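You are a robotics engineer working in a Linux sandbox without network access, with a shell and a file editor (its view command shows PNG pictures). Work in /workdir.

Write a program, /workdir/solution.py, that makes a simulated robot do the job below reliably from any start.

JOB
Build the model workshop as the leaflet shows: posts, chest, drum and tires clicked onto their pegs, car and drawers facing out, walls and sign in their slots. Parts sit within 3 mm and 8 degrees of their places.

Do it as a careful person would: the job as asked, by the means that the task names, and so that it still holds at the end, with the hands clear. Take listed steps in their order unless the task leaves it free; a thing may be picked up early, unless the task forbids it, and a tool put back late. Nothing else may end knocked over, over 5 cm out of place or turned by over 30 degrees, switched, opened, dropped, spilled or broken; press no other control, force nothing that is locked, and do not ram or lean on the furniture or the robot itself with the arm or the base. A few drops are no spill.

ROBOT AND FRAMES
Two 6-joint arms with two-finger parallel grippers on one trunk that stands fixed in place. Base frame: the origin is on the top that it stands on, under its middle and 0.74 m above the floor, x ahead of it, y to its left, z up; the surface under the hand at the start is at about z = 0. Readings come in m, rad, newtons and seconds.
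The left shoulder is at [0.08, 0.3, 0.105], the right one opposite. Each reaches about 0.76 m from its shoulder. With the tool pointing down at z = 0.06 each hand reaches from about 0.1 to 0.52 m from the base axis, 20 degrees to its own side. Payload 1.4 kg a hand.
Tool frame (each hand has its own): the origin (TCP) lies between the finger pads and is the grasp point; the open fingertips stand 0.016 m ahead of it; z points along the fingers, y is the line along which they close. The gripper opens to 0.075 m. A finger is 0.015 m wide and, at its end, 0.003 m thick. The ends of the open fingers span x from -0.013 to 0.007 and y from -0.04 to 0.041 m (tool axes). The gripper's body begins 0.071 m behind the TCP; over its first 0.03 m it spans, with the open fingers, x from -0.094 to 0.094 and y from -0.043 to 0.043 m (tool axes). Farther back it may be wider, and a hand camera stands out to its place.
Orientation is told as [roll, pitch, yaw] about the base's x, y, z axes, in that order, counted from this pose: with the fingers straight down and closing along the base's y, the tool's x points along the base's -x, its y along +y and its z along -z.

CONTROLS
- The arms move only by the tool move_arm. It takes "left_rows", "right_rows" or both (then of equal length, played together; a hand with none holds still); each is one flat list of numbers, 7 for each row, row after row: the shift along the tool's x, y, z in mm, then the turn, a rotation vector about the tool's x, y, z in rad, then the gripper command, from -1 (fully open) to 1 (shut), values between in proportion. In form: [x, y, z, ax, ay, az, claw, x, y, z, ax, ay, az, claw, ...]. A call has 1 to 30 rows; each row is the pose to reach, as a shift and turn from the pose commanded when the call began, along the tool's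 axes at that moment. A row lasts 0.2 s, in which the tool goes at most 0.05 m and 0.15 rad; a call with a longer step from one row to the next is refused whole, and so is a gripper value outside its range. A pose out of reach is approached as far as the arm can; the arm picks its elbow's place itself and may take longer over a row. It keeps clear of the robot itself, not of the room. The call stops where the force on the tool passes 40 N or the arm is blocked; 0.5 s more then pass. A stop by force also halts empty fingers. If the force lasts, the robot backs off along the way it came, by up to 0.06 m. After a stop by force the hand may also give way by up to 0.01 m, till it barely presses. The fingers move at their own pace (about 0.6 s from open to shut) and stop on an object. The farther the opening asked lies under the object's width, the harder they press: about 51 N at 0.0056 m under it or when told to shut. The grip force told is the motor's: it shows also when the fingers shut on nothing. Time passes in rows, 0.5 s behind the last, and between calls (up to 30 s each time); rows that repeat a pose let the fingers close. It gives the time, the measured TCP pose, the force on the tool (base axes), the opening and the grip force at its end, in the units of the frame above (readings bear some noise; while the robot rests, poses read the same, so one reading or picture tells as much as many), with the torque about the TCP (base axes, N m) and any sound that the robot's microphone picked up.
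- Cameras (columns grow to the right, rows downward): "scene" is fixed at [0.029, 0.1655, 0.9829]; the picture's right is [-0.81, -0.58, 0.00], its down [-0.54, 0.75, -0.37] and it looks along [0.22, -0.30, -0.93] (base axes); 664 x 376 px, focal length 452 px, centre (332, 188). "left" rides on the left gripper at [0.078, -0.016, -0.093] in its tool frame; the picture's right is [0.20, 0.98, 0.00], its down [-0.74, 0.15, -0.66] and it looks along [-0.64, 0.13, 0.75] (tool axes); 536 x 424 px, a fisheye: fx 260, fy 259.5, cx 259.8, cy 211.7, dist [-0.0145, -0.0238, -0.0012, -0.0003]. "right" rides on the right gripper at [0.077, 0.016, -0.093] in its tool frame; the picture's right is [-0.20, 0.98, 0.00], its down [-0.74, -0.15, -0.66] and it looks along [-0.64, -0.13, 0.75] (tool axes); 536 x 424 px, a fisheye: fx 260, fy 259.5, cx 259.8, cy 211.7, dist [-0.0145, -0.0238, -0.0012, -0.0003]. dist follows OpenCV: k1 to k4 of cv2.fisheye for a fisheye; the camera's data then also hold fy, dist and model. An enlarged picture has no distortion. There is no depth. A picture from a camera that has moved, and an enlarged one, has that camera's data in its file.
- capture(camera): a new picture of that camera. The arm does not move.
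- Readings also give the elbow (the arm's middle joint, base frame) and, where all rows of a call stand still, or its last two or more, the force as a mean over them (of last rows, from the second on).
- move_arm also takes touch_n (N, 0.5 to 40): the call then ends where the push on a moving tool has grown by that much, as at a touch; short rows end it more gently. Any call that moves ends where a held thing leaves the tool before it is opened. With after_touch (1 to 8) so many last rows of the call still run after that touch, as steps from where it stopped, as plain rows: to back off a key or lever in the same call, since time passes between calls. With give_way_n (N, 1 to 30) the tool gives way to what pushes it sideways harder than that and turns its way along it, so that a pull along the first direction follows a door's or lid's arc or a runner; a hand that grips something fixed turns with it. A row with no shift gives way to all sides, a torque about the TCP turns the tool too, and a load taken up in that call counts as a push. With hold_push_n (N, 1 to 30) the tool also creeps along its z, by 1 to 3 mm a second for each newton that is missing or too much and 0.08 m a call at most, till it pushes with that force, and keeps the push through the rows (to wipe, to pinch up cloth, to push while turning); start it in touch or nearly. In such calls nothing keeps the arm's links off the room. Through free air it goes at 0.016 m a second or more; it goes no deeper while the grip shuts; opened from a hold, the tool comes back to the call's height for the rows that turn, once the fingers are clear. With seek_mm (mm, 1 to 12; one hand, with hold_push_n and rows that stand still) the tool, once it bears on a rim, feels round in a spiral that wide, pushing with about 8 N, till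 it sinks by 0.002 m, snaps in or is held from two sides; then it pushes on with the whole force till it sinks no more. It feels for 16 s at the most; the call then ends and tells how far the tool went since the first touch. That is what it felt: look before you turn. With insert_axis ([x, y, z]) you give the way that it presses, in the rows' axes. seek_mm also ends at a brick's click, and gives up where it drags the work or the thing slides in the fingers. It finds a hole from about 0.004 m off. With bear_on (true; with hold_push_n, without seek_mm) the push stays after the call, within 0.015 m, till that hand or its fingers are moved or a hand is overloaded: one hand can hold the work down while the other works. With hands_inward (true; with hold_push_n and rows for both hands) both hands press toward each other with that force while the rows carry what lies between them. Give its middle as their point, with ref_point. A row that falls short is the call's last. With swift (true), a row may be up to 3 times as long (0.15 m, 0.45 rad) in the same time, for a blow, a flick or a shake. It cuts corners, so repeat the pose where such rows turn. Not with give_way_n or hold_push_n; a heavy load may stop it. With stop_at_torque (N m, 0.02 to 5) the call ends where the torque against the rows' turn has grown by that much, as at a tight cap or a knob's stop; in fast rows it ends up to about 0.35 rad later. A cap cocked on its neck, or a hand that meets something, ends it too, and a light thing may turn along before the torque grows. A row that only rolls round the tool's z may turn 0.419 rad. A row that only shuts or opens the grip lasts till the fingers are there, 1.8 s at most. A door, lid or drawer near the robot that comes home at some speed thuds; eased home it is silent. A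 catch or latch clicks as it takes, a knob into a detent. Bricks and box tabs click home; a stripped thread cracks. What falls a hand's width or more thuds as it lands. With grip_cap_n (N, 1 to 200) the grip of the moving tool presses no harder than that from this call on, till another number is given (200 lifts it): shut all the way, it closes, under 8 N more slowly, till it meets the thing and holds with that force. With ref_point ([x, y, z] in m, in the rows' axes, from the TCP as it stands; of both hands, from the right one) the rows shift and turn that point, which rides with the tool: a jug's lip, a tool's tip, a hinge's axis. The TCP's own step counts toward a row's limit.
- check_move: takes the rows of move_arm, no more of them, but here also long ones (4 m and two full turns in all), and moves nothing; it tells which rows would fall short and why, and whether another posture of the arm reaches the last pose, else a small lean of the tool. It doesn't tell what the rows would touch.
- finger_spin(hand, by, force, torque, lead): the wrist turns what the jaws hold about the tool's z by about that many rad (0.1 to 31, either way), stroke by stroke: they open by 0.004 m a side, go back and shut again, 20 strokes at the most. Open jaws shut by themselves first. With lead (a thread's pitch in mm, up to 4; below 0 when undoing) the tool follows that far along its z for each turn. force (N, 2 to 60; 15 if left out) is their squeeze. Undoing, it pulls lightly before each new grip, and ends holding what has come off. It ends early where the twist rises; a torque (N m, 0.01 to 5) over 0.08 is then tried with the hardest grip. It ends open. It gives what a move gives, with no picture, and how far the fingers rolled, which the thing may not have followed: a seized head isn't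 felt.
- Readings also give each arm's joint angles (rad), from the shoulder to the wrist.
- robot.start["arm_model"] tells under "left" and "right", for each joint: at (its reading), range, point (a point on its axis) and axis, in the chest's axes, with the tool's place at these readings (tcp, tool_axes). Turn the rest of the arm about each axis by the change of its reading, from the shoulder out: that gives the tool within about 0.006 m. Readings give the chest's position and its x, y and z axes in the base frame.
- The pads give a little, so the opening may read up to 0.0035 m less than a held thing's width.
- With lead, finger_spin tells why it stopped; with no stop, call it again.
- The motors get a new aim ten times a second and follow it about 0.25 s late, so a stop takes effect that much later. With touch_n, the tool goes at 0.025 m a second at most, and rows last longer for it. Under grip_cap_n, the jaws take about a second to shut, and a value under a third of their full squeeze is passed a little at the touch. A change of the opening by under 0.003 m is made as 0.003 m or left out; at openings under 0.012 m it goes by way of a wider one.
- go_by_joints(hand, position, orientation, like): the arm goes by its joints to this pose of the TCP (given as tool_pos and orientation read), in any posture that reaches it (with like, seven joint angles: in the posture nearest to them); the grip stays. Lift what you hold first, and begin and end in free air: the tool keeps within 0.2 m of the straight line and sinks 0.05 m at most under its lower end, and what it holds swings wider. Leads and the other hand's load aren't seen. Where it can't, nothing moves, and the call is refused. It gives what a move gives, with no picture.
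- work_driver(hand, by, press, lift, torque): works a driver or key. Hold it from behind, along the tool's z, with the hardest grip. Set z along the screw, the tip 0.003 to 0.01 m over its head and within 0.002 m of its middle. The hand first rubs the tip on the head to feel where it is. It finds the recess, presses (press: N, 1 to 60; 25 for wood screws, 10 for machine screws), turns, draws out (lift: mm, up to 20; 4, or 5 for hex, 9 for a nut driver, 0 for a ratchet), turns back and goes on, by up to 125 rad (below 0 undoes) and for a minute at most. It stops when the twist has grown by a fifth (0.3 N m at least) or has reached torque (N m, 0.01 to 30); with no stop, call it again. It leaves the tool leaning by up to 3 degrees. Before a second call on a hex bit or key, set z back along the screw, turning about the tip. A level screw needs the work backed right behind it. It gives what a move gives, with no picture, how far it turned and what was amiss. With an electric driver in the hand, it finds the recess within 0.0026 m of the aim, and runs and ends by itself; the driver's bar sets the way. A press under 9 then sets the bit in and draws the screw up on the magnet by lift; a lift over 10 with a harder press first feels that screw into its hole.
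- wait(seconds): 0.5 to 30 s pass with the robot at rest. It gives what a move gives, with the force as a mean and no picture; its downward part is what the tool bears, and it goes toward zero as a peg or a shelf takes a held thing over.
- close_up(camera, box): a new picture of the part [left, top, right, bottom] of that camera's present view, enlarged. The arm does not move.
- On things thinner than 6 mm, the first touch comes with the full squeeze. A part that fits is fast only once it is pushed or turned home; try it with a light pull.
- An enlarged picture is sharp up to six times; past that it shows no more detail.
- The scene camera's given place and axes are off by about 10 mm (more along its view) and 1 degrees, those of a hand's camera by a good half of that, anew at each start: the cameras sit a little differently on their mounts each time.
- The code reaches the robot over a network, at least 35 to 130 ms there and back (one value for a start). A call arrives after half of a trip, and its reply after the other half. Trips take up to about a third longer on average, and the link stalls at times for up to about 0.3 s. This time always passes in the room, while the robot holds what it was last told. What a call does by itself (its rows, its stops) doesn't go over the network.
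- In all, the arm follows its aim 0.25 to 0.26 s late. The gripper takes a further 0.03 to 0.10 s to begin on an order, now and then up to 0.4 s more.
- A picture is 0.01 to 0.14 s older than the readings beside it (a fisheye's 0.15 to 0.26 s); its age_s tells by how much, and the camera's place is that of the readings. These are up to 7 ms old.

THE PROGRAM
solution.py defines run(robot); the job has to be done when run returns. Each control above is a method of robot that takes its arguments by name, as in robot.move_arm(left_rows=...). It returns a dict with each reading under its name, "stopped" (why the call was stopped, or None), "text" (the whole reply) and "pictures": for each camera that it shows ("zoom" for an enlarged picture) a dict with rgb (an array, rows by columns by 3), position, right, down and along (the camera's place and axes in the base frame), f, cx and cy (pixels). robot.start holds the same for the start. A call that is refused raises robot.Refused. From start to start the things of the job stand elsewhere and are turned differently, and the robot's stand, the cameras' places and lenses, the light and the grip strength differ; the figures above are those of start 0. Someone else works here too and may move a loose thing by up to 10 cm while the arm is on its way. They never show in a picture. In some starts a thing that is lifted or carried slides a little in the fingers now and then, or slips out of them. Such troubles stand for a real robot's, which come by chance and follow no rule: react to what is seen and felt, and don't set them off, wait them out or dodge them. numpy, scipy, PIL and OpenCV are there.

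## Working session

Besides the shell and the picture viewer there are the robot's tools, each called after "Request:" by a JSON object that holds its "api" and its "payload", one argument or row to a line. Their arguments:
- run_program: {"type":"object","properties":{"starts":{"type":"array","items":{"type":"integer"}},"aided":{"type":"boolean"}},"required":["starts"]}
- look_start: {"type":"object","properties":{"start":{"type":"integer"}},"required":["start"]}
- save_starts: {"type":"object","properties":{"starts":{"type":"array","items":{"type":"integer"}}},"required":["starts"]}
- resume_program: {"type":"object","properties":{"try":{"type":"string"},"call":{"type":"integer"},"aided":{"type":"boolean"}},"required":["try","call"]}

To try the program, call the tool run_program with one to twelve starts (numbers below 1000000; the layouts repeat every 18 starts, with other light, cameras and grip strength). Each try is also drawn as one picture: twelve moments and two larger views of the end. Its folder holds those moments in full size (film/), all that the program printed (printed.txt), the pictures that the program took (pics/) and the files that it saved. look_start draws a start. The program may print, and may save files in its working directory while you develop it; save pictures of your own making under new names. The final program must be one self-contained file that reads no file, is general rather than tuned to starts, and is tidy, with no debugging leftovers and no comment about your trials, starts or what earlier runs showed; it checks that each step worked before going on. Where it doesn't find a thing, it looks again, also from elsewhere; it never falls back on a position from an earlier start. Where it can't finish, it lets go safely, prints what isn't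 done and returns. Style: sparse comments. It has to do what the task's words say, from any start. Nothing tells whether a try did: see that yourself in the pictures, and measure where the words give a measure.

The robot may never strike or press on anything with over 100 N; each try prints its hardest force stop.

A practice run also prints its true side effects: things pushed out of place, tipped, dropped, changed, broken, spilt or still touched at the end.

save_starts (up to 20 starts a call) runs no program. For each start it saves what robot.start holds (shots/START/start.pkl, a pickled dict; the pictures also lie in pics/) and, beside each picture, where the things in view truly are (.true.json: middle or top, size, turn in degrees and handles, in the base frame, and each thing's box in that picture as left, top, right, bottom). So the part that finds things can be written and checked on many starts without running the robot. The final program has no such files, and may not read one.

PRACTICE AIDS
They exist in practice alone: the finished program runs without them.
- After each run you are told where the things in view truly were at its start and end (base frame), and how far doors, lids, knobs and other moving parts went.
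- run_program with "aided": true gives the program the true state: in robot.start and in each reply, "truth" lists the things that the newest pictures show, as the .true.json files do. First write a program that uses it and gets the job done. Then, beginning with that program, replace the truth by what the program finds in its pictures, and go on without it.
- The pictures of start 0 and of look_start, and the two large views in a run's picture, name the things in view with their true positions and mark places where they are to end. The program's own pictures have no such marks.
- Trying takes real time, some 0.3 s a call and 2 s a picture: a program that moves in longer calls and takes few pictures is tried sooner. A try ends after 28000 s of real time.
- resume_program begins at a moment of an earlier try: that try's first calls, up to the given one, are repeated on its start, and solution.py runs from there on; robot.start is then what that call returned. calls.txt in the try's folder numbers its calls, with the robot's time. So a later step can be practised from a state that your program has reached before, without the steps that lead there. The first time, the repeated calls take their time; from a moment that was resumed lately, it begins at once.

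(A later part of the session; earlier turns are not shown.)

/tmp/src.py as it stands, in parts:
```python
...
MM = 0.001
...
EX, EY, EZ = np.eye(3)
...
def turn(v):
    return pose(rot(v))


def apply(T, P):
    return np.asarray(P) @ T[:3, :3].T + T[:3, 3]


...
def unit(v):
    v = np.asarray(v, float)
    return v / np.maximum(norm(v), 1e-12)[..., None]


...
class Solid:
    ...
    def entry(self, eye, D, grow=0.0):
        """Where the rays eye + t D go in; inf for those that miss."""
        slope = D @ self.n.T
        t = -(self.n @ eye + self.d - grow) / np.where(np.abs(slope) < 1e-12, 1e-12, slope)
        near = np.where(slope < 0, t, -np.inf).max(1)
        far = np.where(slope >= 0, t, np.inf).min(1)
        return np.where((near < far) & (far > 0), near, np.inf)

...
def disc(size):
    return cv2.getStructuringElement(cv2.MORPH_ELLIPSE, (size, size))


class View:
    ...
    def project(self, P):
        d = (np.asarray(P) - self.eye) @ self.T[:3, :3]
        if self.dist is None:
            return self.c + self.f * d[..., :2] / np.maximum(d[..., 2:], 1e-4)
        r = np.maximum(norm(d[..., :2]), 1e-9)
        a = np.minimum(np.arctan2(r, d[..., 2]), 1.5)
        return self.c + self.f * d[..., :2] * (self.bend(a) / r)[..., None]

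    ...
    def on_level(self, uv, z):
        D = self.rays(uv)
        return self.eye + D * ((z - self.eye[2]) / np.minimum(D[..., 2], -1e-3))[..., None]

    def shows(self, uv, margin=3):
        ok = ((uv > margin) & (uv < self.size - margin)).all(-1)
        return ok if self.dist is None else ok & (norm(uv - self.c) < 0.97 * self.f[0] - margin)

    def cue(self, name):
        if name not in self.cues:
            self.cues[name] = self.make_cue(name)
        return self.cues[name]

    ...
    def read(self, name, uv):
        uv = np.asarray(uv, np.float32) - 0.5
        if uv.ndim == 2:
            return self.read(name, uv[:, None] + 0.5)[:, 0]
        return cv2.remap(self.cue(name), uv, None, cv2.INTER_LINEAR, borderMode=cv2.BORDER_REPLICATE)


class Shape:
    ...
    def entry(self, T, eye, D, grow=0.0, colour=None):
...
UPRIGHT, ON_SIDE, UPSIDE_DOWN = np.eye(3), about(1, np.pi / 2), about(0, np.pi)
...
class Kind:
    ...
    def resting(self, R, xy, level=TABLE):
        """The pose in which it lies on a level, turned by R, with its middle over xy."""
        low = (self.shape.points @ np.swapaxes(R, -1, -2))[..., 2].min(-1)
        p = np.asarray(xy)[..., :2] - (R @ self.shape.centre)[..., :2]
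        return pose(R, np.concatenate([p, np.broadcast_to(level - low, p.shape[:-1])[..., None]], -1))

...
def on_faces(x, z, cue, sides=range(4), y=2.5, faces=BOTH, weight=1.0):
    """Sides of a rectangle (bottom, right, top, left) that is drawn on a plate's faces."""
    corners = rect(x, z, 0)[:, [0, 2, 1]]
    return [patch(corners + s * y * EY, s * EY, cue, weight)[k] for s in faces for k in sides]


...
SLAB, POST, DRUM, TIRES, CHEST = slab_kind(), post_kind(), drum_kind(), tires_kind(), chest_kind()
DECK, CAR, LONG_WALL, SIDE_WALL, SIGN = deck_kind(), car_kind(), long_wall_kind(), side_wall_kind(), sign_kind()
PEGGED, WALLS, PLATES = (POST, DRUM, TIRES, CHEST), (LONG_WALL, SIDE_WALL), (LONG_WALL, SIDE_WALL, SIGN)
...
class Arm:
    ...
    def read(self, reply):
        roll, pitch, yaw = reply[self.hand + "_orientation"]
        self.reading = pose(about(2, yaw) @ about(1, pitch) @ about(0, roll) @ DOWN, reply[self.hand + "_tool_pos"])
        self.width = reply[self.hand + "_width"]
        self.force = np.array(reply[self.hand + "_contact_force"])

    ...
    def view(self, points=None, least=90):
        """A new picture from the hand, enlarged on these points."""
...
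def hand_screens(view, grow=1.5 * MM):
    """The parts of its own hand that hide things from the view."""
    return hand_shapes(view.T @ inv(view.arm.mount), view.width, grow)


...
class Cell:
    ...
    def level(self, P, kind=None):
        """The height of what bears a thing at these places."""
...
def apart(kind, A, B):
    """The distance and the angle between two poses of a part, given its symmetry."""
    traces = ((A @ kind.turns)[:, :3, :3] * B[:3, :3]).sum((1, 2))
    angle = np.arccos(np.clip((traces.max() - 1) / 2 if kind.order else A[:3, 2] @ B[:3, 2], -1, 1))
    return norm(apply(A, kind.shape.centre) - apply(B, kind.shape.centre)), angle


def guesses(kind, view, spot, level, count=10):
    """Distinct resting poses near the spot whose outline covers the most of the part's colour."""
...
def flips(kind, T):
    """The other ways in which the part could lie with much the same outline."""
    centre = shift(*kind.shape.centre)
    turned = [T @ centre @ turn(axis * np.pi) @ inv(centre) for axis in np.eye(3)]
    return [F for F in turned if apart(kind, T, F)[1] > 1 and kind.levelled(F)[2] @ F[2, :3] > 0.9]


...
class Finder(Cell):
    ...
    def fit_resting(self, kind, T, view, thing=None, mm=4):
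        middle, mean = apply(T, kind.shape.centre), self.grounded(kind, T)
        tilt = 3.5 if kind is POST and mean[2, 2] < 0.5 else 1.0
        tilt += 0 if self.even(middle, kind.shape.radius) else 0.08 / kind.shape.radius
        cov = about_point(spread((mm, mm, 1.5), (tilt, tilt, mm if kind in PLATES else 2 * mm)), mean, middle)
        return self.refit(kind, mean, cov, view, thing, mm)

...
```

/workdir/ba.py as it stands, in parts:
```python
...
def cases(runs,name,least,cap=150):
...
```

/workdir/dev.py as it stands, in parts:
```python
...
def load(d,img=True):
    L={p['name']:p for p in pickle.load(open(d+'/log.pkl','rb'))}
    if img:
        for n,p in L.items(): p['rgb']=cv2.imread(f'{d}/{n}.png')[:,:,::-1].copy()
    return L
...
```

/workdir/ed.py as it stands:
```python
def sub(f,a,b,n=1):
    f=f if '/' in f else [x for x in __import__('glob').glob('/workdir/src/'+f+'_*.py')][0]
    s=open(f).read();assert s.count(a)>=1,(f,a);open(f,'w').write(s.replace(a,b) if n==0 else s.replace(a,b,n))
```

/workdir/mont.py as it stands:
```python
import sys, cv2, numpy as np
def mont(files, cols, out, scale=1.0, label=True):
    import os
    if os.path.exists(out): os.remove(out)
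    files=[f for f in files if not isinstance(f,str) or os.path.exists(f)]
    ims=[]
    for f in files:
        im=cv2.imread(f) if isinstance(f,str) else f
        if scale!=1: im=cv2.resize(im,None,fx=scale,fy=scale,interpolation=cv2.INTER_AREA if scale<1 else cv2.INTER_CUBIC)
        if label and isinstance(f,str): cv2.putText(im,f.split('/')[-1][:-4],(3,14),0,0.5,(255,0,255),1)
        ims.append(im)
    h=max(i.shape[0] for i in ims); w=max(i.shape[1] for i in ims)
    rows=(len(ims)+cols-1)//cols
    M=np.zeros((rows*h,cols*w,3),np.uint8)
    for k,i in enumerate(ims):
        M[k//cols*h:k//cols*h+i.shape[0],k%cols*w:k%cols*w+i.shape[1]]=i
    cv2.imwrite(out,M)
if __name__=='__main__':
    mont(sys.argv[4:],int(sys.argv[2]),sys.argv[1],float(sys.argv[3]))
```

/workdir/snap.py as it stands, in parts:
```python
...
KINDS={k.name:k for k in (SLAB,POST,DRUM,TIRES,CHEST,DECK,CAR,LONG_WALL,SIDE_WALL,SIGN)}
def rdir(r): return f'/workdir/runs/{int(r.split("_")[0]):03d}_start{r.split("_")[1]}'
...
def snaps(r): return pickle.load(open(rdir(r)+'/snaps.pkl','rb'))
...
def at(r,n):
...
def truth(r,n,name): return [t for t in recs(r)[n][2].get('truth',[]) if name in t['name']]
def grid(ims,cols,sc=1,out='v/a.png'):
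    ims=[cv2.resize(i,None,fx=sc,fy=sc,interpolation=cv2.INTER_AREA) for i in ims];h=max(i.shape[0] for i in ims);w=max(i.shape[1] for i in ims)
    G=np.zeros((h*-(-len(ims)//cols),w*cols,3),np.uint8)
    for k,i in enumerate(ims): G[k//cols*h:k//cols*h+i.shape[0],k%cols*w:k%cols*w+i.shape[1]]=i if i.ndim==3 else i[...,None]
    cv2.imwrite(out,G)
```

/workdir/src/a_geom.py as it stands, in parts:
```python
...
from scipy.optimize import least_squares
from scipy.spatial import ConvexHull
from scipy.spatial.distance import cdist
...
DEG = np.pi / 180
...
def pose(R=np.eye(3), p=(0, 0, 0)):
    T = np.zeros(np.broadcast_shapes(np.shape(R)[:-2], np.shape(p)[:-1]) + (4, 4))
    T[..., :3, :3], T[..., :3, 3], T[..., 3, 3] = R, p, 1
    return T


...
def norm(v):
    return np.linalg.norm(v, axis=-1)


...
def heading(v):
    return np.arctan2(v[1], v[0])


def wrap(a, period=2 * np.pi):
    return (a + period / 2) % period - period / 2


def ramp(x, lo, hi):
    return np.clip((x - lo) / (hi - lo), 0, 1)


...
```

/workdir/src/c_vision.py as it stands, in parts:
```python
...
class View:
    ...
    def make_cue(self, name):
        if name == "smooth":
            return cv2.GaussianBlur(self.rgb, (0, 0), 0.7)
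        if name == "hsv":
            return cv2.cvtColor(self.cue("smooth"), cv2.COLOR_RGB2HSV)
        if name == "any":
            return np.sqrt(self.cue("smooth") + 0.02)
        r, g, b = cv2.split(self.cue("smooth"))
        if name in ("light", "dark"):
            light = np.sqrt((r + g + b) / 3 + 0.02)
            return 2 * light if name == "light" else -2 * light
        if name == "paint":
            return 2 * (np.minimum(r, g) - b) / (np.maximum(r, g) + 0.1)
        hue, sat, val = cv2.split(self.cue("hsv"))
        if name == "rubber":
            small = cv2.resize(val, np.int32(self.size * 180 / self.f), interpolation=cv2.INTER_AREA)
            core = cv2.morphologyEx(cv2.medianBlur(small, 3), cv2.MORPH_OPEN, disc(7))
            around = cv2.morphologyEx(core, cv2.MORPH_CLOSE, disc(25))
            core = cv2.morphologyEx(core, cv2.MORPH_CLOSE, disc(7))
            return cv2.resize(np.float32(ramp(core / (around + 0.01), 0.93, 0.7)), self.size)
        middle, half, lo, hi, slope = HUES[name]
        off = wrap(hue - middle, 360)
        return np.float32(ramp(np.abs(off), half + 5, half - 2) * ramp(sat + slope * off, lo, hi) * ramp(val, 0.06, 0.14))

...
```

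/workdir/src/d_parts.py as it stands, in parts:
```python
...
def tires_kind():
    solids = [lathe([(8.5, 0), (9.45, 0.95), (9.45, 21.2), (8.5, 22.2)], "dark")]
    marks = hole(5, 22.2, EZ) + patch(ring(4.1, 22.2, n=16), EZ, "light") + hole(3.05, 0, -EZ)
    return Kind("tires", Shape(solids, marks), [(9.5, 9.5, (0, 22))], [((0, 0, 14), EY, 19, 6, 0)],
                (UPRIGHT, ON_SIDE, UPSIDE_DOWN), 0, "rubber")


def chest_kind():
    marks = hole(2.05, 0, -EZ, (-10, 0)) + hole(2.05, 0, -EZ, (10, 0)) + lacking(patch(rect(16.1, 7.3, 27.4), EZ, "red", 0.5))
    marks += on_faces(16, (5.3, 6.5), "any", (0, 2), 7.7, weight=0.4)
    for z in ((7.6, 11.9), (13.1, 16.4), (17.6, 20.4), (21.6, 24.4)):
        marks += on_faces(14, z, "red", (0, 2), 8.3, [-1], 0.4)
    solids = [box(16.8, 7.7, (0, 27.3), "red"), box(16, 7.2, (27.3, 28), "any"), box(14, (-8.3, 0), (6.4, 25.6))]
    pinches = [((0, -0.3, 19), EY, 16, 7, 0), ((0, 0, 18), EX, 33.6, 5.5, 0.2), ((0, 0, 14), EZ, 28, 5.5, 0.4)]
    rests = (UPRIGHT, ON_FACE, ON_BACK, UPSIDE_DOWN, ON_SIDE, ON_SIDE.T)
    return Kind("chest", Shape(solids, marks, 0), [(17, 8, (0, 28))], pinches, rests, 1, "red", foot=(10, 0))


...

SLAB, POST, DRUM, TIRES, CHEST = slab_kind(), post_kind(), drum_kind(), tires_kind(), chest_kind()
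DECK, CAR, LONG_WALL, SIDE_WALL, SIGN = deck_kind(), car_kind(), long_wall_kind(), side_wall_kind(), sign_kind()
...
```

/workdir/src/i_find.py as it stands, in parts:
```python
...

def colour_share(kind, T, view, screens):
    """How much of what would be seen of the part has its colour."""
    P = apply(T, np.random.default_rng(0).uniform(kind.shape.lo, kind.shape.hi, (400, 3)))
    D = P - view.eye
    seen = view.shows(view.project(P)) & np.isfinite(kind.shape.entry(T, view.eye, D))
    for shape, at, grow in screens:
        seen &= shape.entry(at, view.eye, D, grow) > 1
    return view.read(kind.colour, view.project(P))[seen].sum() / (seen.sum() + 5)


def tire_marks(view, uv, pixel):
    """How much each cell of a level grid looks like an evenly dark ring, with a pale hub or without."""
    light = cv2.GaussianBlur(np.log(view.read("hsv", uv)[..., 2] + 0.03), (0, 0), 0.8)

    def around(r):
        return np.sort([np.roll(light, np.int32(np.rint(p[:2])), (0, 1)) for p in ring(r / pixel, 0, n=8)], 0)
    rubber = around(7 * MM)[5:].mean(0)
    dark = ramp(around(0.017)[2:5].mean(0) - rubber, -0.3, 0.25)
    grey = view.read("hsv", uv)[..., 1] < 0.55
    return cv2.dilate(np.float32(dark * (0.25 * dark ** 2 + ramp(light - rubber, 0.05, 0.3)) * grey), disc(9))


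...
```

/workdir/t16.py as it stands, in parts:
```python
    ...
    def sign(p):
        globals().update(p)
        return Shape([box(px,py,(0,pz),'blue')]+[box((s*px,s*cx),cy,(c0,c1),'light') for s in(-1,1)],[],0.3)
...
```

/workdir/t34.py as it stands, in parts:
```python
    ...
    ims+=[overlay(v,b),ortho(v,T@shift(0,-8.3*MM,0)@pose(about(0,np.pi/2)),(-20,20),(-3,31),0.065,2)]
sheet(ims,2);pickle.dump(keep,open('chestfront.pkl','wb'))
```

View /workdir/v/a.png

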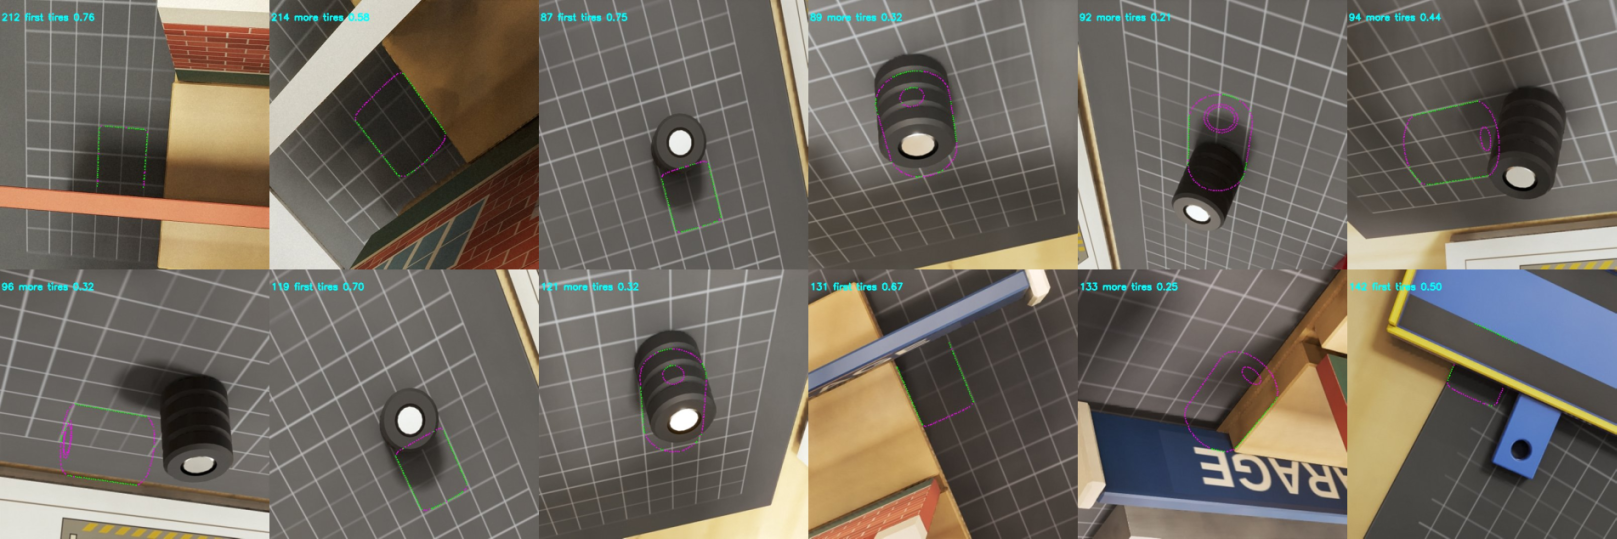

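```bash
cd /workdir && cp -r src bak/src_018 && cat w3.py dev.py | head -50; cat > t46.py <<'E'
from snap import *
import glob
def stripes(view,T,screens):
    eye=apply(inv(T),view.eye);s=np.sign(eye[1]);facing=abs(unit(eye-CHEST.shape.centre)[1])
    x,z=np.meshgrid(np.linspace(-11,11,23),np.arange(4,27.1,0.2))
    P=apply(T,np.stack([x,0*x+s*8,z],-1)*MM)
    seen=view.shows(view.project(P))
    for shape,at_,grow in screens: seen&=(shape.entry(at_,view.eye,(P-view.eye).reshape(-1,3),grow)>1).reshape(x.shape)
    return view.read('smooth',view.project(P)),seen,s,facing
out=[]
for d in sorted(glob.glob('runs/01[68]_*')):
    r=f"{int(d[5:8])}_{d.split('start')[1]}"
    C={}
    for c in pickle.load(open(d+'/cases.pkl','rb')):
        if c['kind']=='chest' and c['share']>C.get(c['n'],{'share':0.4})['share']: C[c['n']]=c
    k=0
    for n,c in C.items():
        eye=apply(inv(c['found']),c['cam'][:3,3])
        if abs(unit(eye-CHEST.shape.centre)[1])<0.25: continue
        job,v=at(r,n);v.T=c['cam']
        out.append((r,n)+stripes(v,c['found'],hand_screens(v)))
pickle.dump(out,open('chestfront.pkl','wb'));print(len(out))
E
./py t46.py; cat > t47.py <<'E'
from snap import *
out=pickle.load(open('chestfront.pkl','rb'))
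R=[]
for r,n,im,seen,s,f in out:
    g=np.sqrt(im[...,1]+0.02)[22:-14];m=seen[22:-14].all(0)
    if m.sum()<6: continue
    p=np.median(g[:,m],1)[:,None].astype(np.float32)
    hp=p-cv2.GaussianBlur(p,(0,0),sigmaX=0.1,sigmaY=6,borderType=cv2.BORDER_REPLICATE)
    R.append((np.percentile(np.abs(hp),70),r,n,f,s,im*(0.4+0.6*seen[...,None])))
R.sort(key=lambda x:x[0])
print(len(R),[round(float(x[0])*1000) for x in R])
ims=[]
for x in R[::1]:
    i=cv2.resize(np.uint8(np.clip(x[5][::-1,:,::-1],0,1)*255),(70,80));cv2.putText(i,f'{x[0]*1000:.0f} {x[3]:.1f}',(2,12),0,0.4,(0,255,255),1);ims.append(i)
grid(ims,20)
E
./py t47.py
```

```text
from w2 import *
# w3.py 016 kind : refit the recorded cases with the present model
name=sys.argv[2];kind=KINDS[name];ims=[]
for d,c in sorted(cases(sys.argv[1],name,0.2,int(sys.argv[3])),key=lambda x:(x[0],x[1]['n'])):
    v,scr=load_case(d,c);f=refit(kind,c['T'],c['cov'],v,scr,c['mm'],c['T'] if c['mean'] is None else c['mean'])
    ims.append((f.share,c['share'],overlay(v,f,f"{d[14:]} {c['n']} {c['share']:.2f}>{f.share:.2f}")))
print(np.percentile([i[1] for i in ims],[5,25,50]).round(2),np.percentile([i[0] for i in ims],[5,25,50]).round(2))
ims.sort(key=lambda i:i[0]);grid([i[2] for i in ims[:8]],4,0.85)
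import glob,pickle,time,sys
_src=''.join(open(f).read() for f in sorted(glob.glob('/workdir/src/[a-y]_*.py')))
open('/tmp/src.py','w').write(_src);exec(compile(_src,'/tmp/src.py','exec'))
np.set_printoptions(precision=3,suppress=True,linewidth=170,legacy='1.25')
from mont import mont
def load(d,img=True):
    L={p['name']:p for p in pickle.load(open(d+'/log.pkl','rb'))}
    if img:
        for n,p in L.items(): p['rgb']=cv2.imread(f'{d}/{n}.png')[:,:,::-1].copy()
    return L
def campose(p):
    U,_,V=np.linalg.svd(np.array([p['right'],p['down'],p['along']]).T);return pose(U@V,p['position'])
def overlay(v,f,txt=None,sc=1):
    im=(np.clip(v.rgb,0,1)[:,:,::-1]*255).astype(np.uint8).copy()
    if sc!=1: im=cv2.resize(im,None,fx=sc,fy=sc,interpolation=cv2.INTER_CUBIC)
    for ff in (f if isinstance(f,list) else [f]):
      for c in ff.contours:
        if c.view is v:
            for u,b in zip(v.project(apply(ff.T,c.local)),c.backed):
                cv2.circle(im,(int(u[0]*sc),int(u[1]*sc)),1,(0,255,0) if b>0.5 else (255,0,255),-1)
    if txt: cv2.putText(im,txt,(3,20),0,0.7,(255,255,0),2)
    return im
def dd(d): return np.r_[d[:3]*1000,d[3:]/DEG].round(2)
FINGERBOX=Shape([Solid([(x,s*y,z) for x,y,z in [(8,37,17),(-14,37,17),(8,42,17),(-14,42,17),(8,37,-75),(8,62,-75),(-95,37,-75),(-95,62,-75)]]) for s in(-1,1)]+[box((-95,10),65,(-160,-68))])
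def toolpose(st,h):
    r=st[h+'_orientation'];return pose(rot(EZ*r[2])@rot(EY*r[1])@rot(EX*r[0])@np.diag([-1.,1,-1]),st[h+'_tool_pos'])
89
89 [1, 1, 1, 1, 1, 1, 1, 1, 1, 1, 1, 1, 1, 1, 1, 1, 1, 1, 1, 1, 1, 1, 1, 1, 1, 1, 1, 1, 1, 1, 1, 2, 2, 2, 2, 2, 2, 2, 2, 2, 2, 2, 2, 2, 2, 2, 2, 2, 2, 3, 3, 3, 3, 3, 3, 3, 3, 3, 3, 3, 4, 4, 4, 4, 4, 4, 4, 5, 5, 5, 5, 5, 5, 6, 6, 6, 11, 11, 11, 11, 12, 22, 22, 80, 91, 100, 113, 116, 120]
```

View /workdir/v/a.png

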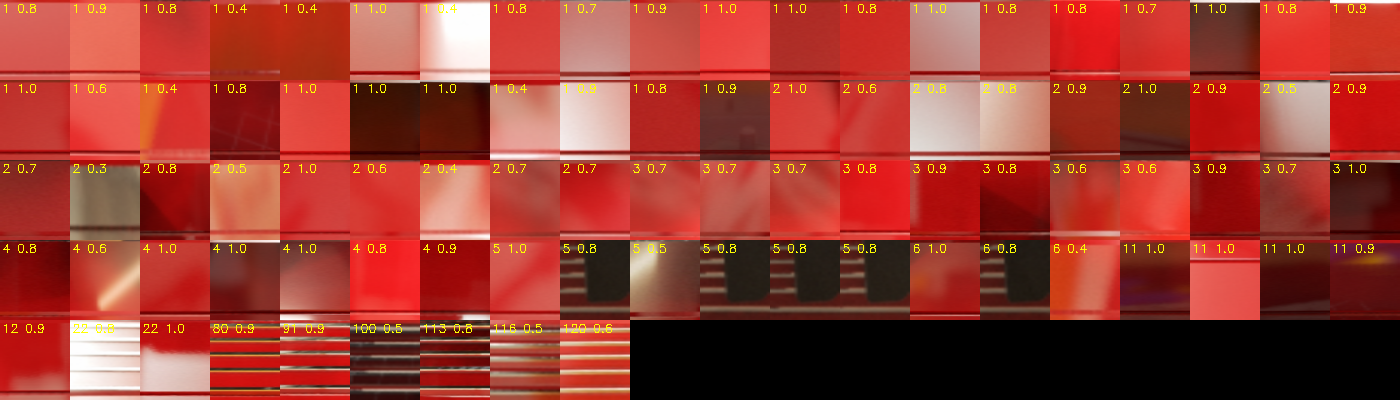

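```bash
cd /workdir && cat > t48.py <<'E'
from snap import *
import glob
out=[]
for d in sorted(glob.glob('runs/01[68]_*')):
    r=f"{int(d[5:8])}_{d.split('start')[1]}"
    C={}
    for c in pickle.load(open(d+'/cases.pkl','rb')):
        if c['kind']=='sign' and c['share']>C.get(c['n'],{'share':0.75})['share']: C[c['n']]=c
    for n,c in C.items():
        T=c['found'];eye=apply(inv(T),c['cam'][:3,3])
        if abs(unit(eye)[1])<0.5: continue
        job,v=at(r,n);v.T=c['cam']
        if eye[1]>0: T=T@turn(EZ*np.pi)
        x,z=np.meshgrid(np.arange(-125,125,0.25)+0.125,np.arange(30,-2,-0.25)-0.125)
        im=v.read('smooth',v.project(apply(T,np.stack([x,0*x-2.3,z],-1)*MM)))
        out.append((r,n,im))
print([(r,n) for r,n,_ in out]);pickle.dump(out,open('signface.pkl','wb'))
grid([np.uint8(i[...,::-1]*255) for _,_,i in out][:14],2,0.7)
E
./py t48.py
```

```text
Traceback (most recent call last):
  File "/workdir/t48.py", line 12, in <module>
    job,v=at(r,n);v.T=c['cam']
          ~~^^^^^
  File "/workdir/snap.py", line 12, in at
    d=rdir(r);s=snaps(r)[n]
                ~~~~~~~~^^^
KeyError: 977
```

View /workdir/v/a.png

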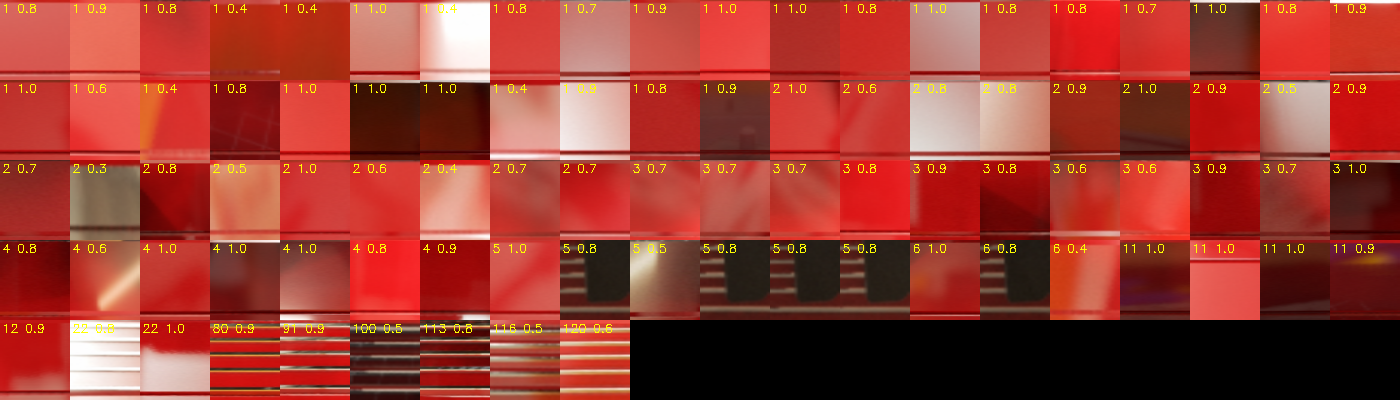

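```bash
cd /workdir && sed -i 's/if abs(unit(eye)\[1\])<0.5: continue/if abs(unit(eye)[1])<0.5 or n not in snaps(r): continue/' t48.py && ./py t48.py | cut -c1-600
```

```text
[('16_0', 66), ('16_0', 746), ('16_0', 755), ('16_0', 764), ('16_0', 772), ('16_0', 779), ('16_0', 787), ('16_1', 66), ('16_2', 64), ('16_2', 769), ('16_2', 778), ('16_2', 785), ('16_6', 67), ('16_7', 69), ('16_7', 1114), ('16_7', 1121), ('16_7', 1125), ('18_11', 83), ('18_11', 118), ('18_11', 972), ('18_11', 979), ('18_11', 987), ('18_11', 993), ('18_12', 67), ('18_12', 679), ('18_13', 70), ('18_13', 840), ('18_13', 858), ('18_13', 870), ('18_13', 880), ('18_13', 903), ('18_13', 914), ('18_13', 929), ('18_13', 941), ('18_13', 966), ('18_13', 978), ('18_13', 993), ('18_13', 1016), ('18_13', 10
```

View /workdir/v/a.png

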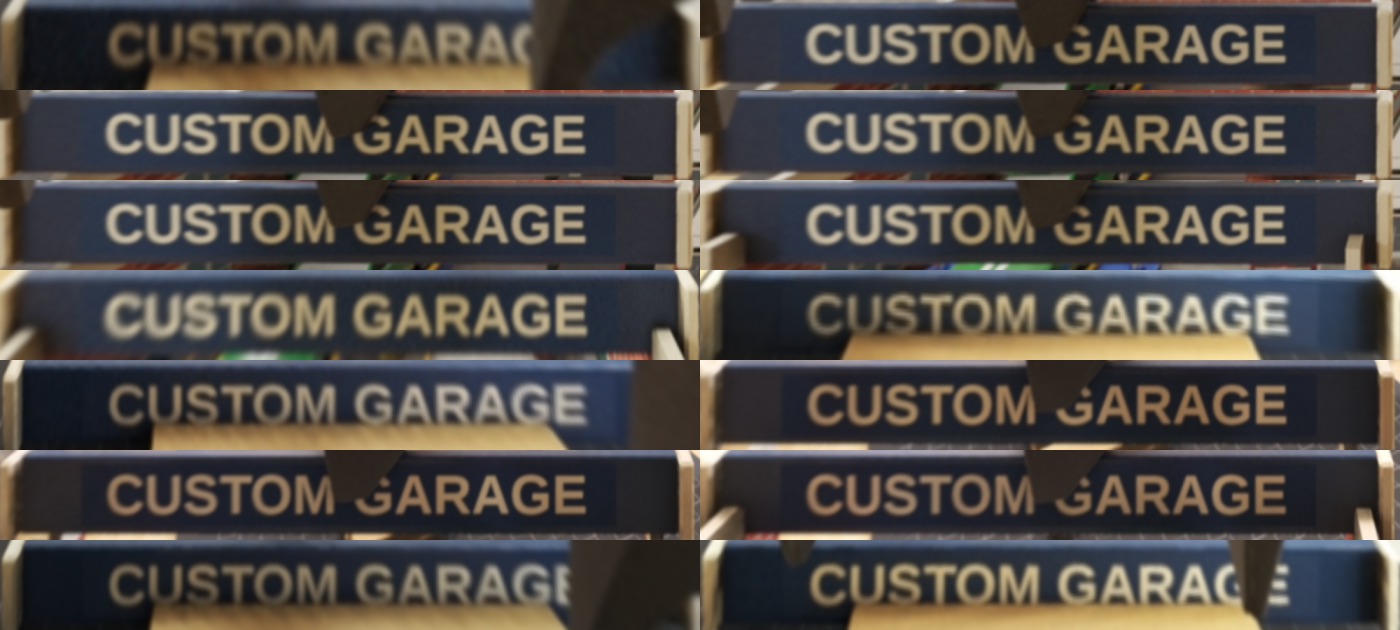

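```bash
cd /workdir && cat > t49.py <<'E'
from snap import *
out=pickle.load(open('signface.pkl','rb'))
A=[]
for r,n,im in out:
    if r=='18_13': continue
    g=im[...,0];c=g[28:98,140:850];A.append((g-np.percentile(c,20))/(np.percentile(c,92)-np.percentile(c,20)))
M=np.median(A,0)
print([(30-0.25*i,round(float(M[i,140:850].mean()),2)) for i in (30,32,34,36,38,88,90,92,94)])
# x -87.5..85 in 1.5 mm cells, z 21.4..7.4 in 2 mm
S=cv2.resize(M[34:90,150:840],(115,7),interpolation=cv2.INTER_AREA)
for row in S: print(''.join('#' if v>0.45 else '.' for v in row))
E
./py t49.py; cat ed.py
```

```text
[(22.5, 0.01), (22.0, 0.05), (21.5, 0.14), (21.0, 0.28), (20.5, 0.42), (8.0, 0.37), (7.5, 0.28), (7.0, 0.23), (6.5, 0.18)]
...#####...#.....#...#####..#######...####....##.....#........#####......##....#######.....##......#####....######.
..#######..#....##..#######.#######.########..###...###......#######....####...########...####....#######..#######.
.##........#....##..##........###...##....##..###..####.....##.........#####...###..###...#####..###.......###.....
.##........#....##...#####.....##...##....###.####.####.....##...###...##.###..########..###.##..##...####.#######.
.##........#....##......###....#....##....##..######.##.....##...###...######..#######...######..###..####.######..
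..##...##..##...##..#....##....#....##....##..#..###.##.....###...##..#######..##...##...#######..##...###.###.....
...#####....#####...######.....#.....######...#...#..#.......#######..##....##.##....##.##....##..#######...#######
def sub(f,a,b,n=1):
    f=f if '/' in f else [x for x in __import__('glob').glob('/workdir/src/'+f+'_*.py')][0]
    s=open(f).read();assert s.count(a)>=1,(f,a);open(f,'w').write(s.replace(a,b) if n==0 else s.replace(a,b,n))
```

```bash
cd /workdir && cat > e1.py <<'E'
from ed import sub
sub('d','''    for z in ((7.6, 11.9), (13.1, 16.4), (17.6, 20.4), (21.6, 24.4)):
        marks += on_faces(14, z, "red", (0, 2), 8.3, [-1], 0.4)
''','')
sub('d','''SLAB, POST, DRUM, TIRES, CHEST =''','''# The sign's lettering, in cells of 1.5 by 2 mm from x = -87.5 and z = 21.5.
LETTERING = np.float32([[c == "#" for c in row] for row in """
...#####...#.....#...#####..#######...####....##.....#........#####......##....#######.....##......#####....######.
..#######..#....##..#######.#######.########..###...###......#######....####...########...####....#######..#######.
.##........#....##..##........###...##....##..###..####.....##.........#####...###..###...#####..###.......###.....
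.##........#....##...#####.....##...##....###.####.####.....##...###...##.###..########..###.##..##...####.#######.
.##........#....##......###....#....##....##..######.##.....##...###...######..#######...######..###..####.######..
..##...##..##...##..#....##....#....##....##..#..###.##.....###...##..#######..##...##...#######..##...###.###.....
...#####....#####...######.....#.....######...#...#..#.......#######..##....##.##....##.##....##..#######...#######
""".split()])

SLAB, POST, DRUM, TIRES, CHEST =''')
sub('d','''(8.5, 22.2)], "dark")]''','''(8.5, 22.2)], "sooty")]''')
sub('c','''        if name == "paint":''','''        if name == "sooty":
            return cv2.morphologyEx(self.cue("dark"), cv2.MORPH_CLOSE, disc(int(self.f[0] / 200) * 2 + 3))
        if name == "paint":''')
sub('i','''def tire_marks(''','''def face_points(view, T, x, z, depth):
    """A grid (mm) on the broad face that is turned to the camera, and how squarely that is seen."""
    eye = apply(inv(T), view.eye)
    x, z = np.meshgrid(x, z)
    return apply(T, np.stack([x, 0 * x - depth, z], -1) * np.sign([-eye[1], -eye[1], 1]) * MM), abs(unit(eye)[1])


def lettering(view, T):
    """Evidence for or against the sign's lettering at this pose."""
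    P, square = face_points(view, T, np.arange(-93.25, 91, 0.5), np.arange(24.25, 4.5, -0.5), 2.3)
    face = view.read("any", view.project(P))[..., 0]
    model = cv2.GaussianBlur(cv2.resize(LETTERING, None, fx=3, fy=4, interpolation=cv2.INTER_NEAREST), (0, 0), 1.2)
    thirds = [cv2.matchTemplate(face[:, k:k + 139], model[:, k:k + 115], cv2.TM_CCOEFF_NORMED).max() for k in (0, 115, 230)]
    return 300 * (np.median(thirds) - 0.42) * (square > 0.25)


def drawers(view, T, screens):
    """Evidence for or against the chest's drawers being on the side where this pose has them."""
    P, square = face_points(view, T, np.arange(-11, 12), np.arange(8.4, 24.4, 0.2), 8)
    clear = in_sight(view, P.reshape(-1, 3), screens).reshape(P.shape[:2]).all(0)
    if square < 0.25 or clear.sum() < 6:
        return 0
    profile = np.median(view.read("any", view.project(P))[:, clear, 1], 1)
    stripes = np.percentile(np.abs(profile - gaussian_filter1d(profile, 5, mode="nearest")), 60)
    return (60 * ramp(stripes, 0.012, 0.035) - 45 * ramp(stripes, 0.008, 0.004)) * -np.sign(apply(inv(T), view.eye)[1])


def tire_marks(''')
sub('i','''def colour_share(kind, T, view, screens):''','''def in_sight(view, P, screens):
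    return np.all([view.shows(view.project(P))] + [s.entry(T, view.eye, P - view.eye, grow) > 1 for s, T, grow in screens], 0)


def colour_share(kind, T, view, screens):''')
sub('i','''    D = P - view.eye
    seen = view.shows(view.project(P)) & np.isfinite(kind.shape.entry(T, view.eye, D))
    for shape, at, grow in screens:
        seen &= shape.entry(at, view.eye, D, grow) > 1
''','''    seen = in_sight(view, P, screens) & np.isfinite(kind.shape.entry(T, view.eye, P - view.eye))
''')
E
python3 e1.py; head -20 src/a_geom.py; grep -n "^def \|^class " src/a_geom.py | tr '\n' ' '; sed -i 's/^from scipy.spatial import/from scipy.ndimage import gaussian_filter1d\nfrom scipy.spatial import/' src/a_geom.py
cat > t50.py <<'E'
from snap import *
import glob
good,bad=[],[]
for d in sorted(glob.glob('runs/01[68]_*')):
    r=f"{int(d[5:8])}_{d.split('start')[1]}";last=None
    for c in pickle.load(open(d+'/cases.pkl','rb')):
        n=c['n']
        if c['kind']!='sign' or n not in snaps(r) or (r=='18_13' and n>860): continue
        T=c['found'];t=truth(r,n,'sign')
        if last!=n: job,v=at(r,n);v.T=c['cam'];last=n
        e=lettering(v,T)
        if e==0: continue
        ok=t and norm(apply(T,SIGN.shape.centre)-t[0]['centre'])<0.008 and abs(wrap(heading(T[:,0])/DEG-t[0]['yaw'],180))<3 and t[0]['tilt']<10
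        (good if ok else bad).append((round(e),r,n,round(c['share'],2)))
print(len(good),sorted(good)[:25],np.median([g[0] for g in good]));print(len(bad),sorted(bad)[-12:],np.median([g[0] for g in bad]))
E
./py t50.py
```

```text
"""Builds the model workshop with two arms, guided by the hand cameras."""
import copy
import functools
import itertools

import cv2
import numpy as np
from numpy.linalg import inv
from scipy.optimize import least_squares
from scipy.spatial import ConvexHull
from scipy.spatial.distance import cdist

MM = 0.001
DEG = np.pi / 180
EX, EY, EZ = np.eye(3)
HANDS = ("left", "right")


class Trouble(Exception):
    """A step did not work out."""
19:class Trouble(Exception): 25:def rot(v): 29:def rotvec(R): 37:def about(axis, a): 47:def pose(R=np.eye(3), p=(0, 0, 0)): 53:def shift(x, y, z): 57:def turn(v): 61:def apply(T, P): 65:def apply_all(T, P): 69:def nudge(T, d): 74:def delta(A, B): 79:def lifted(T, h): 83:def norm(v): 87:def unit(v): 92:def swing(a, b): 98:def heading(v): 102:def wrap(a, period=2 * np.pi): 106:def ramp(x, lo, hi): 110:class Solid: 144:def span(v): 148:def box(x, y, z, colour=None): 152:def ring(r, z, at=(0, 0), n=24): 157:def lathe(profile, colour=None, at=(0, 0), n=24): 161:def patch(corners, facing, cue, weight=1.0): 172:def lacking(marks): 177:def rect(x, y, z): 182:class Block: 74 [(-62, '18_11', 833, 0.66), (-18, '18_13', 70, 0.83), (-17, '18_13', 70, 0.83), (-6, '16_0', 66, 0.6), (110, '18_12', 682, 0.85), (111, '18_11', 1013, 0.78), (120, '18_11', 972, 0.86), (122, '18_11', 987, 0.86), (123, '16_0', 772, 0.82), (123, '18_11', 979, 0.87), (123, '18_23', 833, 0.79), (124, '18_11', 993, 0.85), (124, '18_23', 928, 0.93), (125, '16_0', 755, 0.83), (125, '16_0', 764, 0.84), (126, '16_0', 746, 0.87), (127, '16_0', 779, 0.8), (127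, '18_23', 833, 0.86), (128, '16_0', 66, 0.77), (128, '18_11', 83, 0.81), (130, '16_7', 1098, 0.74), (130, '18_11', 833, 0.71), (130, '18_23', 74, 0.74), (130, '18_23', 76, 0.85), (131, '16_2', 785, 0.88)] 132.5
183 [(-60, '18_9', 67, 0.17), (-59, '18_16', 678, 0.26), (-54, '18_23', 76, 0.36), (-51, '16_9', 73, 0.31), (-51, '18_13', 858, 0.78), (-50, '18_13', 858, 0.77), (-49, '18_13', 853, 0.72), (-49, '18_23', 76, 0.64), (-46, '18_22', 66, 0.65), (-36, '18_13', 853, 0.71), (-23, '18_13', 840, 0.81), (94, '18_26', 66, 0.78)] -87.0
```

```bash
cd /workdir && cat > t51.py <<'E'
from snap import *
ims=[]
for r,n in (('18_13',70),('18_13',840),('18_13',858)):
  for c in sorted([c for c in pickle.load(open(rdir(r)+'/cases.pkl','rb')) if c['n']==n],key=lambda c:-c['share'])[:1]:
    job,v=at(r,n);v.T=c['cam'];T=c['found'];print(truth(r,n,'sign'),apply(T,SIGN.shape.centre))
    P,s=face_points(v,T,np.arange(-130,130,0.25),np.arange(34,-6,-0.25),2.3);ims.append(np.uint8(v.read('smooth',v.project(P))[...,::-1]*255))
grid(ims,1)
E
./py t51.py
```

```text
[{'name': 'workshop sign', 'centre': [0.235, 0.097, 0.016], 'size': [0.244, 0.012, 0.028], 'yaw': 90.0, 'tilt': 0, 'foot_top_z': [0.002, 0.03]}] [0.231 0.101 0.015]
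[{'name': 'workshop sign', 'centre': [0.253, 0.096, 0.008], 'size': [0.244, 0.012, 0.028], 'yaw': 88.0, 'tilt': 90, 'foot_top_z': [0.002, 0.014]}] [0.247 0.096 0.015]
[{'name': 'workshop sign', 'centre': [0.253, 0.096, 0.008], 'size': [0.244, 0.012, 0.028], 'yaw': 88.0, 'tilt': 90, 'foot_top_z': [0.002, 0.014]}] [0.247 0.101 0.016]
```

View /workdir/v/a.png

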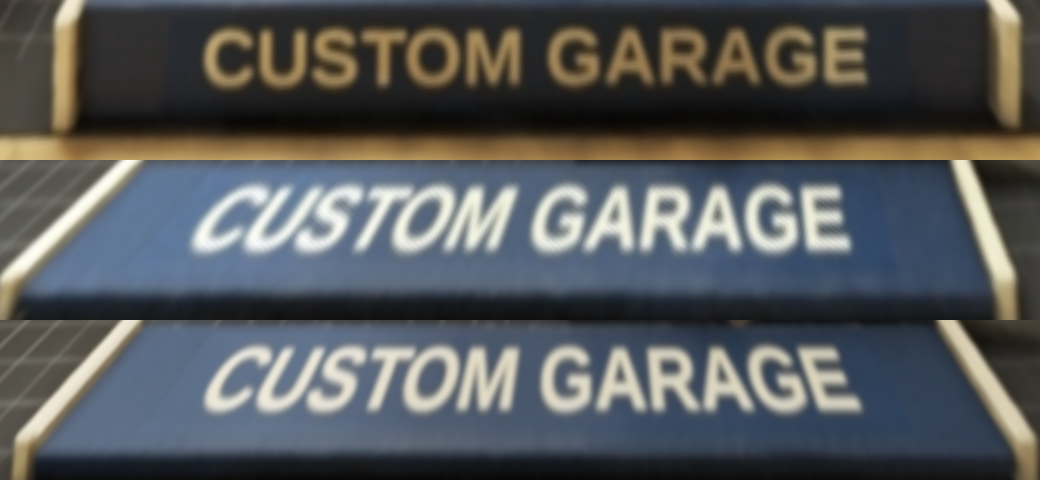

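```bash
cd /workdir && cat > e2.py <<'E'
from ed import sub
sub('i','np.arange(24.25, 4.5, -0.5)','np.arange(27.25, 1.5, -0.5)')
sub('i','''def tire_marks(''','''def bareness(view, T, screens):
    """Evidence against tires at this pose, if the mat's lines run on through their outline."""
    P = apply(T, np.random.default_rng(0).uniform((-5, -5, 3), (5, 5, 19), (1500, 3)) * MM)
    uv = view.project(P)
    lines = (view.read("sooty", uv) - view.read("dark", uv))[in_sight(view, P, screens)]
    return -60 * ramp(np.mean(lines > 0.04), 0.04, 0.1) if len(lines) else 0


def tire_marks(''')
sub('i','''    def zoom(self''','''    def judge(self, kind, T, view):
        """Fits a resting part, and counts the look of its faces toward the evidence."""
        found, screens = self.fit_resting(kind, T, view), self.screens(view, None)
        if kind is SIGN:
            found.evidence = 0.15 * found.evidence + lettering(view, found.T)
        elif kind is CHEST:
            found.evidence += drawers(view, found.T, screens)
        elif kind is TIRES:
            found.evidence += bareness(view, found.T, screens)
        return found

    def zoom(self''')
sub('i','''        fits = [self.fit_resting(kind, T, view) for T in starts]
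        if kind.colour:
''','''        if kind is TIRES:
            starts.append(kind.resting(UPRIGHT, spot, self.level(spot)))
        fits = [self.judge(kind, T, view) for T in starts]
        if kind not in (TIRES, *PLATES):
''')
sub('i','''fits += [self.fit_resting(kind, T, view) for T in flips''','''fits += [self.judge(kind, T, view) for T in flips''')
sub('i','''found = self.fit_resting(kind, rival[1], view)''','''found = self.judge(kind, rival[1], view)''')
E
python3 e2.py; cat > t52.py <<'E'
from snap import *
import glob,re,sys
name=sys.argv[1];kind=KINDS[name];tn={'tires':'tire'}.get(name,name);ims=[]
for d in sorted(glob.glob('runs/01[68]_*')):
    r=f"{int(d[5:8])}_{d.split('start')[1]}";k=0
    for m in re.finditer(r'\[(\d+) \d+s\] (first|none) '+name,open(d+'/log.txt').read()):
        n=int(m[1]);k+=1
        if k>6: break
        job,v=at(r,n);spot=v.on_level(v.size/2,0.018);t=truth(r,n,tn);there=bool(t) and norm((t[0]['centre']-spot)[:2])<0.025
        starts=guesses(kind,v,spot,job.level(spot,kind))+[kind.resting(UPRIGHT,spot,job.level(spot))]*(kind is TIRES)
        F=[job.judge(kind,T,v) for T in starts];F+=[job.judge(kind,T,v) for T in flips(kind,max(F,key=lambda f:f.evidence).T)]
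        F.sort(key=lambda f:-f.evidence);f=F[0]
        riv=[round(g.evidence) for g in F if apart(kind,g.T,f.T)[1]>0.5][:1]
        print(r,n,'THERE' if there else '-',round(f.evidence),riv,round(f.share,2),round({TIRES:bareness,CHEST:drawers}[kind](v,f.T,job.screens(v,None))),f.T[2,:3].round(1),((apply(f.T,kind.shape.centre)-t[0]['centre'])*1000).round(),t[0]['tilt']) if there else print(r,n,'-',round(f.evidence),round(f.share,2))
E
./py t52.py tires > /tmp/o1 & ./py t52.py chest > /tmp/o2; wait; cat /tmp/o1 /tmp/o2
```

```text
16_0 87 THERE 29 [-21] 0.55 0 [ 0. -0.  1.] [-0. -1.  2.] 0
16_1 85 THERE 43 [-29] 0.61 0 [ 0. -0.  1.] [-0.  0.  1.] 0
16_2 88 THERE 83 [14] 0.82 0 [ 0. -0.  1.] [-0.  3.  0.] 0
16_6 91 THERE 84 [13] 0.82 0 [-0. -0.  1.] [-0. -0.  0.] 0
16_7 91 THERE 58 [-17] 0.68 0 [0. 0. 1.] [-1. -2.  1.] 0
16_9 202 THERE 93 [25] 0.81 0 [ 0.1 -0.   1. ] [-1. -2.  3.] 7
18_11 209 - -80 0.07
18_11 212 - -62 0.37
18_12 85 THERE 70 [-12] 0.71 0 [-0. -0.  1.] [-1.  1.  2.] 0
18_13 100 THERE 80 [5] 0.78 0 [ 0. -0.  1.] [ 2.  1. -0.] 0
18_13 110 - 2 0.42
18_13 115 - -16 0.02
18_13 133 THERE 69 [4] 0.8 0 [ 0. -0.  1.] [ 1.  1. -0.] 0
18_15 85 THERE 84 [6] 0.78 0 [ 0. -0.  1.] [ 0. -1.  0.] 0
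18_16 101 THERE 67 [1] 0.76 0 [-0.  0.  1.] [-1.  0.  1.] 0
18_17 94 THERE 76 [7] 0.78 0 [-0.  0.  1.] [ 1. -3.  1.] 0
18_21 92 THERE 124 [47] 0.92 0 [ 0.1 -0.   1. ] [-0. -2.  3.] 9
18_22 87 THERE 76 [16] 0.84 0 [ 0. -0.  1.] [1. 1. 1.] 0
18_22 98 - -20 0.26
18_22 100 - -13 0.29
18_22 119 THERE 82 [13] 0.84 0 [-0. -0.  1.] [0. 1. 1.] 0
18_22 131 - -64 0.36
18_22 142 - 4 0.47
18_23 108 THERE 61 [-4] 0.71 0 [ 0. -0.  1.] [-1. -1.  1.] 0
18_26 83 THERE 54 [-7] 0.65 0 [ 0. -0.  1.] [-1. -1.  3.] 0
18_6 93 THERE 78 [8] 0.79 0 [ 0. -0.  1.] [ 0. -1.  1.] 0
18_9 88 THERE 79 [14] 0.81 0 [ 0. -0.  1.] [-3.  0.  1.] 7
16_0 73 THERE 170 [96] 0.84 45 [ 0.  1. -0.] [1. 0. 4.] 90
16_1 73 THERE 212 [173] 0.91 45 [-0.  1. -0.] [-1.  2.  1.] 90
16_1 300 THERE 149 [123] 0.77 0 [-0.  0.  1.] [-2.  1.  1.] 0
16_1 304 THERE 77 [75] 0.84 0 [1. 0. 0.] [ 1. -3.  6.] 0
16_1 322 THERE 82 [80] 0.84 0 [-1. -0.  0.] [ 0. -2.  6.] 0
16_1 324 THERE 152 [126] 0.77 0 [-0.  0.  1.] [-1.  2. -1.] 0
16_2 71 THERE 207 [162] 0.93 45 [-0.  1.  0.] [-1.  2.  3.] 90
16_6 74 THERE 145 [105] 0.73 45 [-0.   1.  -0.1] [-3. -0.  2.] 90
16_7 76 THERE 149 [122] 0.77 45 [ 0.  1. -0.] [-1. -2.  2.] 92
16_9 130 THERE 178 [144] 0.82 0 [-0.  0.  1.] [0. 1. 2.] 0
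16_9 132 - 12 0.45
16_9 151 THERE 169 [147] 0.75 0 [-0. -0.  1.] [1. 0. 1.] 0
16_9 170 - -39 0.22
16_9 190 THERE 164 [139] 0.77 0 [ 0. -0.  1.] [1. 1. 2.] 0
18_11 194 THERE 200 [157] 0.91 45 [-0.  1. -0.] [ 2.  2. -0.] 90
18_12 74 THERE 191 [156] 0.82 45 [-0.  1. -0.] [-1.  1.  1.] 90
18_13 88 THERE 145 [118] 0.81 45 [-0.  1. -0.] [ 2.  1. -0.] 90
18_13 388 - 46 0.4
18_13 392 THERE 138 [133] 0.66 53 [-0. -1. -0.] [ 1. -3.  1.] 90
18_15 75 THERE 218 [121] 0.9 45 [-0.  1. -0.] [ 0. -2.  1.] 90
18_16 89 THERE 204 [110] 0.81 45 [-0.  1.  0.] [-0.  1.  2.] 86
18_17 84 THERE 215 [145] 0.96 45 [-0.  1. -0.] [-2. -4.  3.] 90
18_21 77 THERE 215 [136] 0.91 45 [ 0.  1. -0.] [-1. -2.  2.] 90
18_22 75 THERE 217 [104] 0.93 45 [ 0.  1. -0.] [-1.  0.  1.] 90
18_23 96 THERE 168 [66] 0.76 45 [-0.  1. -0.] [ 1. -2.  2.] 90
18_26 73 THERE 178 [102] 0.78 45 [-0.  1. -0.] [-1. -0.  2.] 90
18_6 76 THERE 184 [148] 0.82 45 [ 0.  1. -0.] [ 1. -1.  2.] 90
18_9 76 THERE 212 [131] 0.74 60 [ 0. -0.  1.] [0. 1. 1.] 0
```

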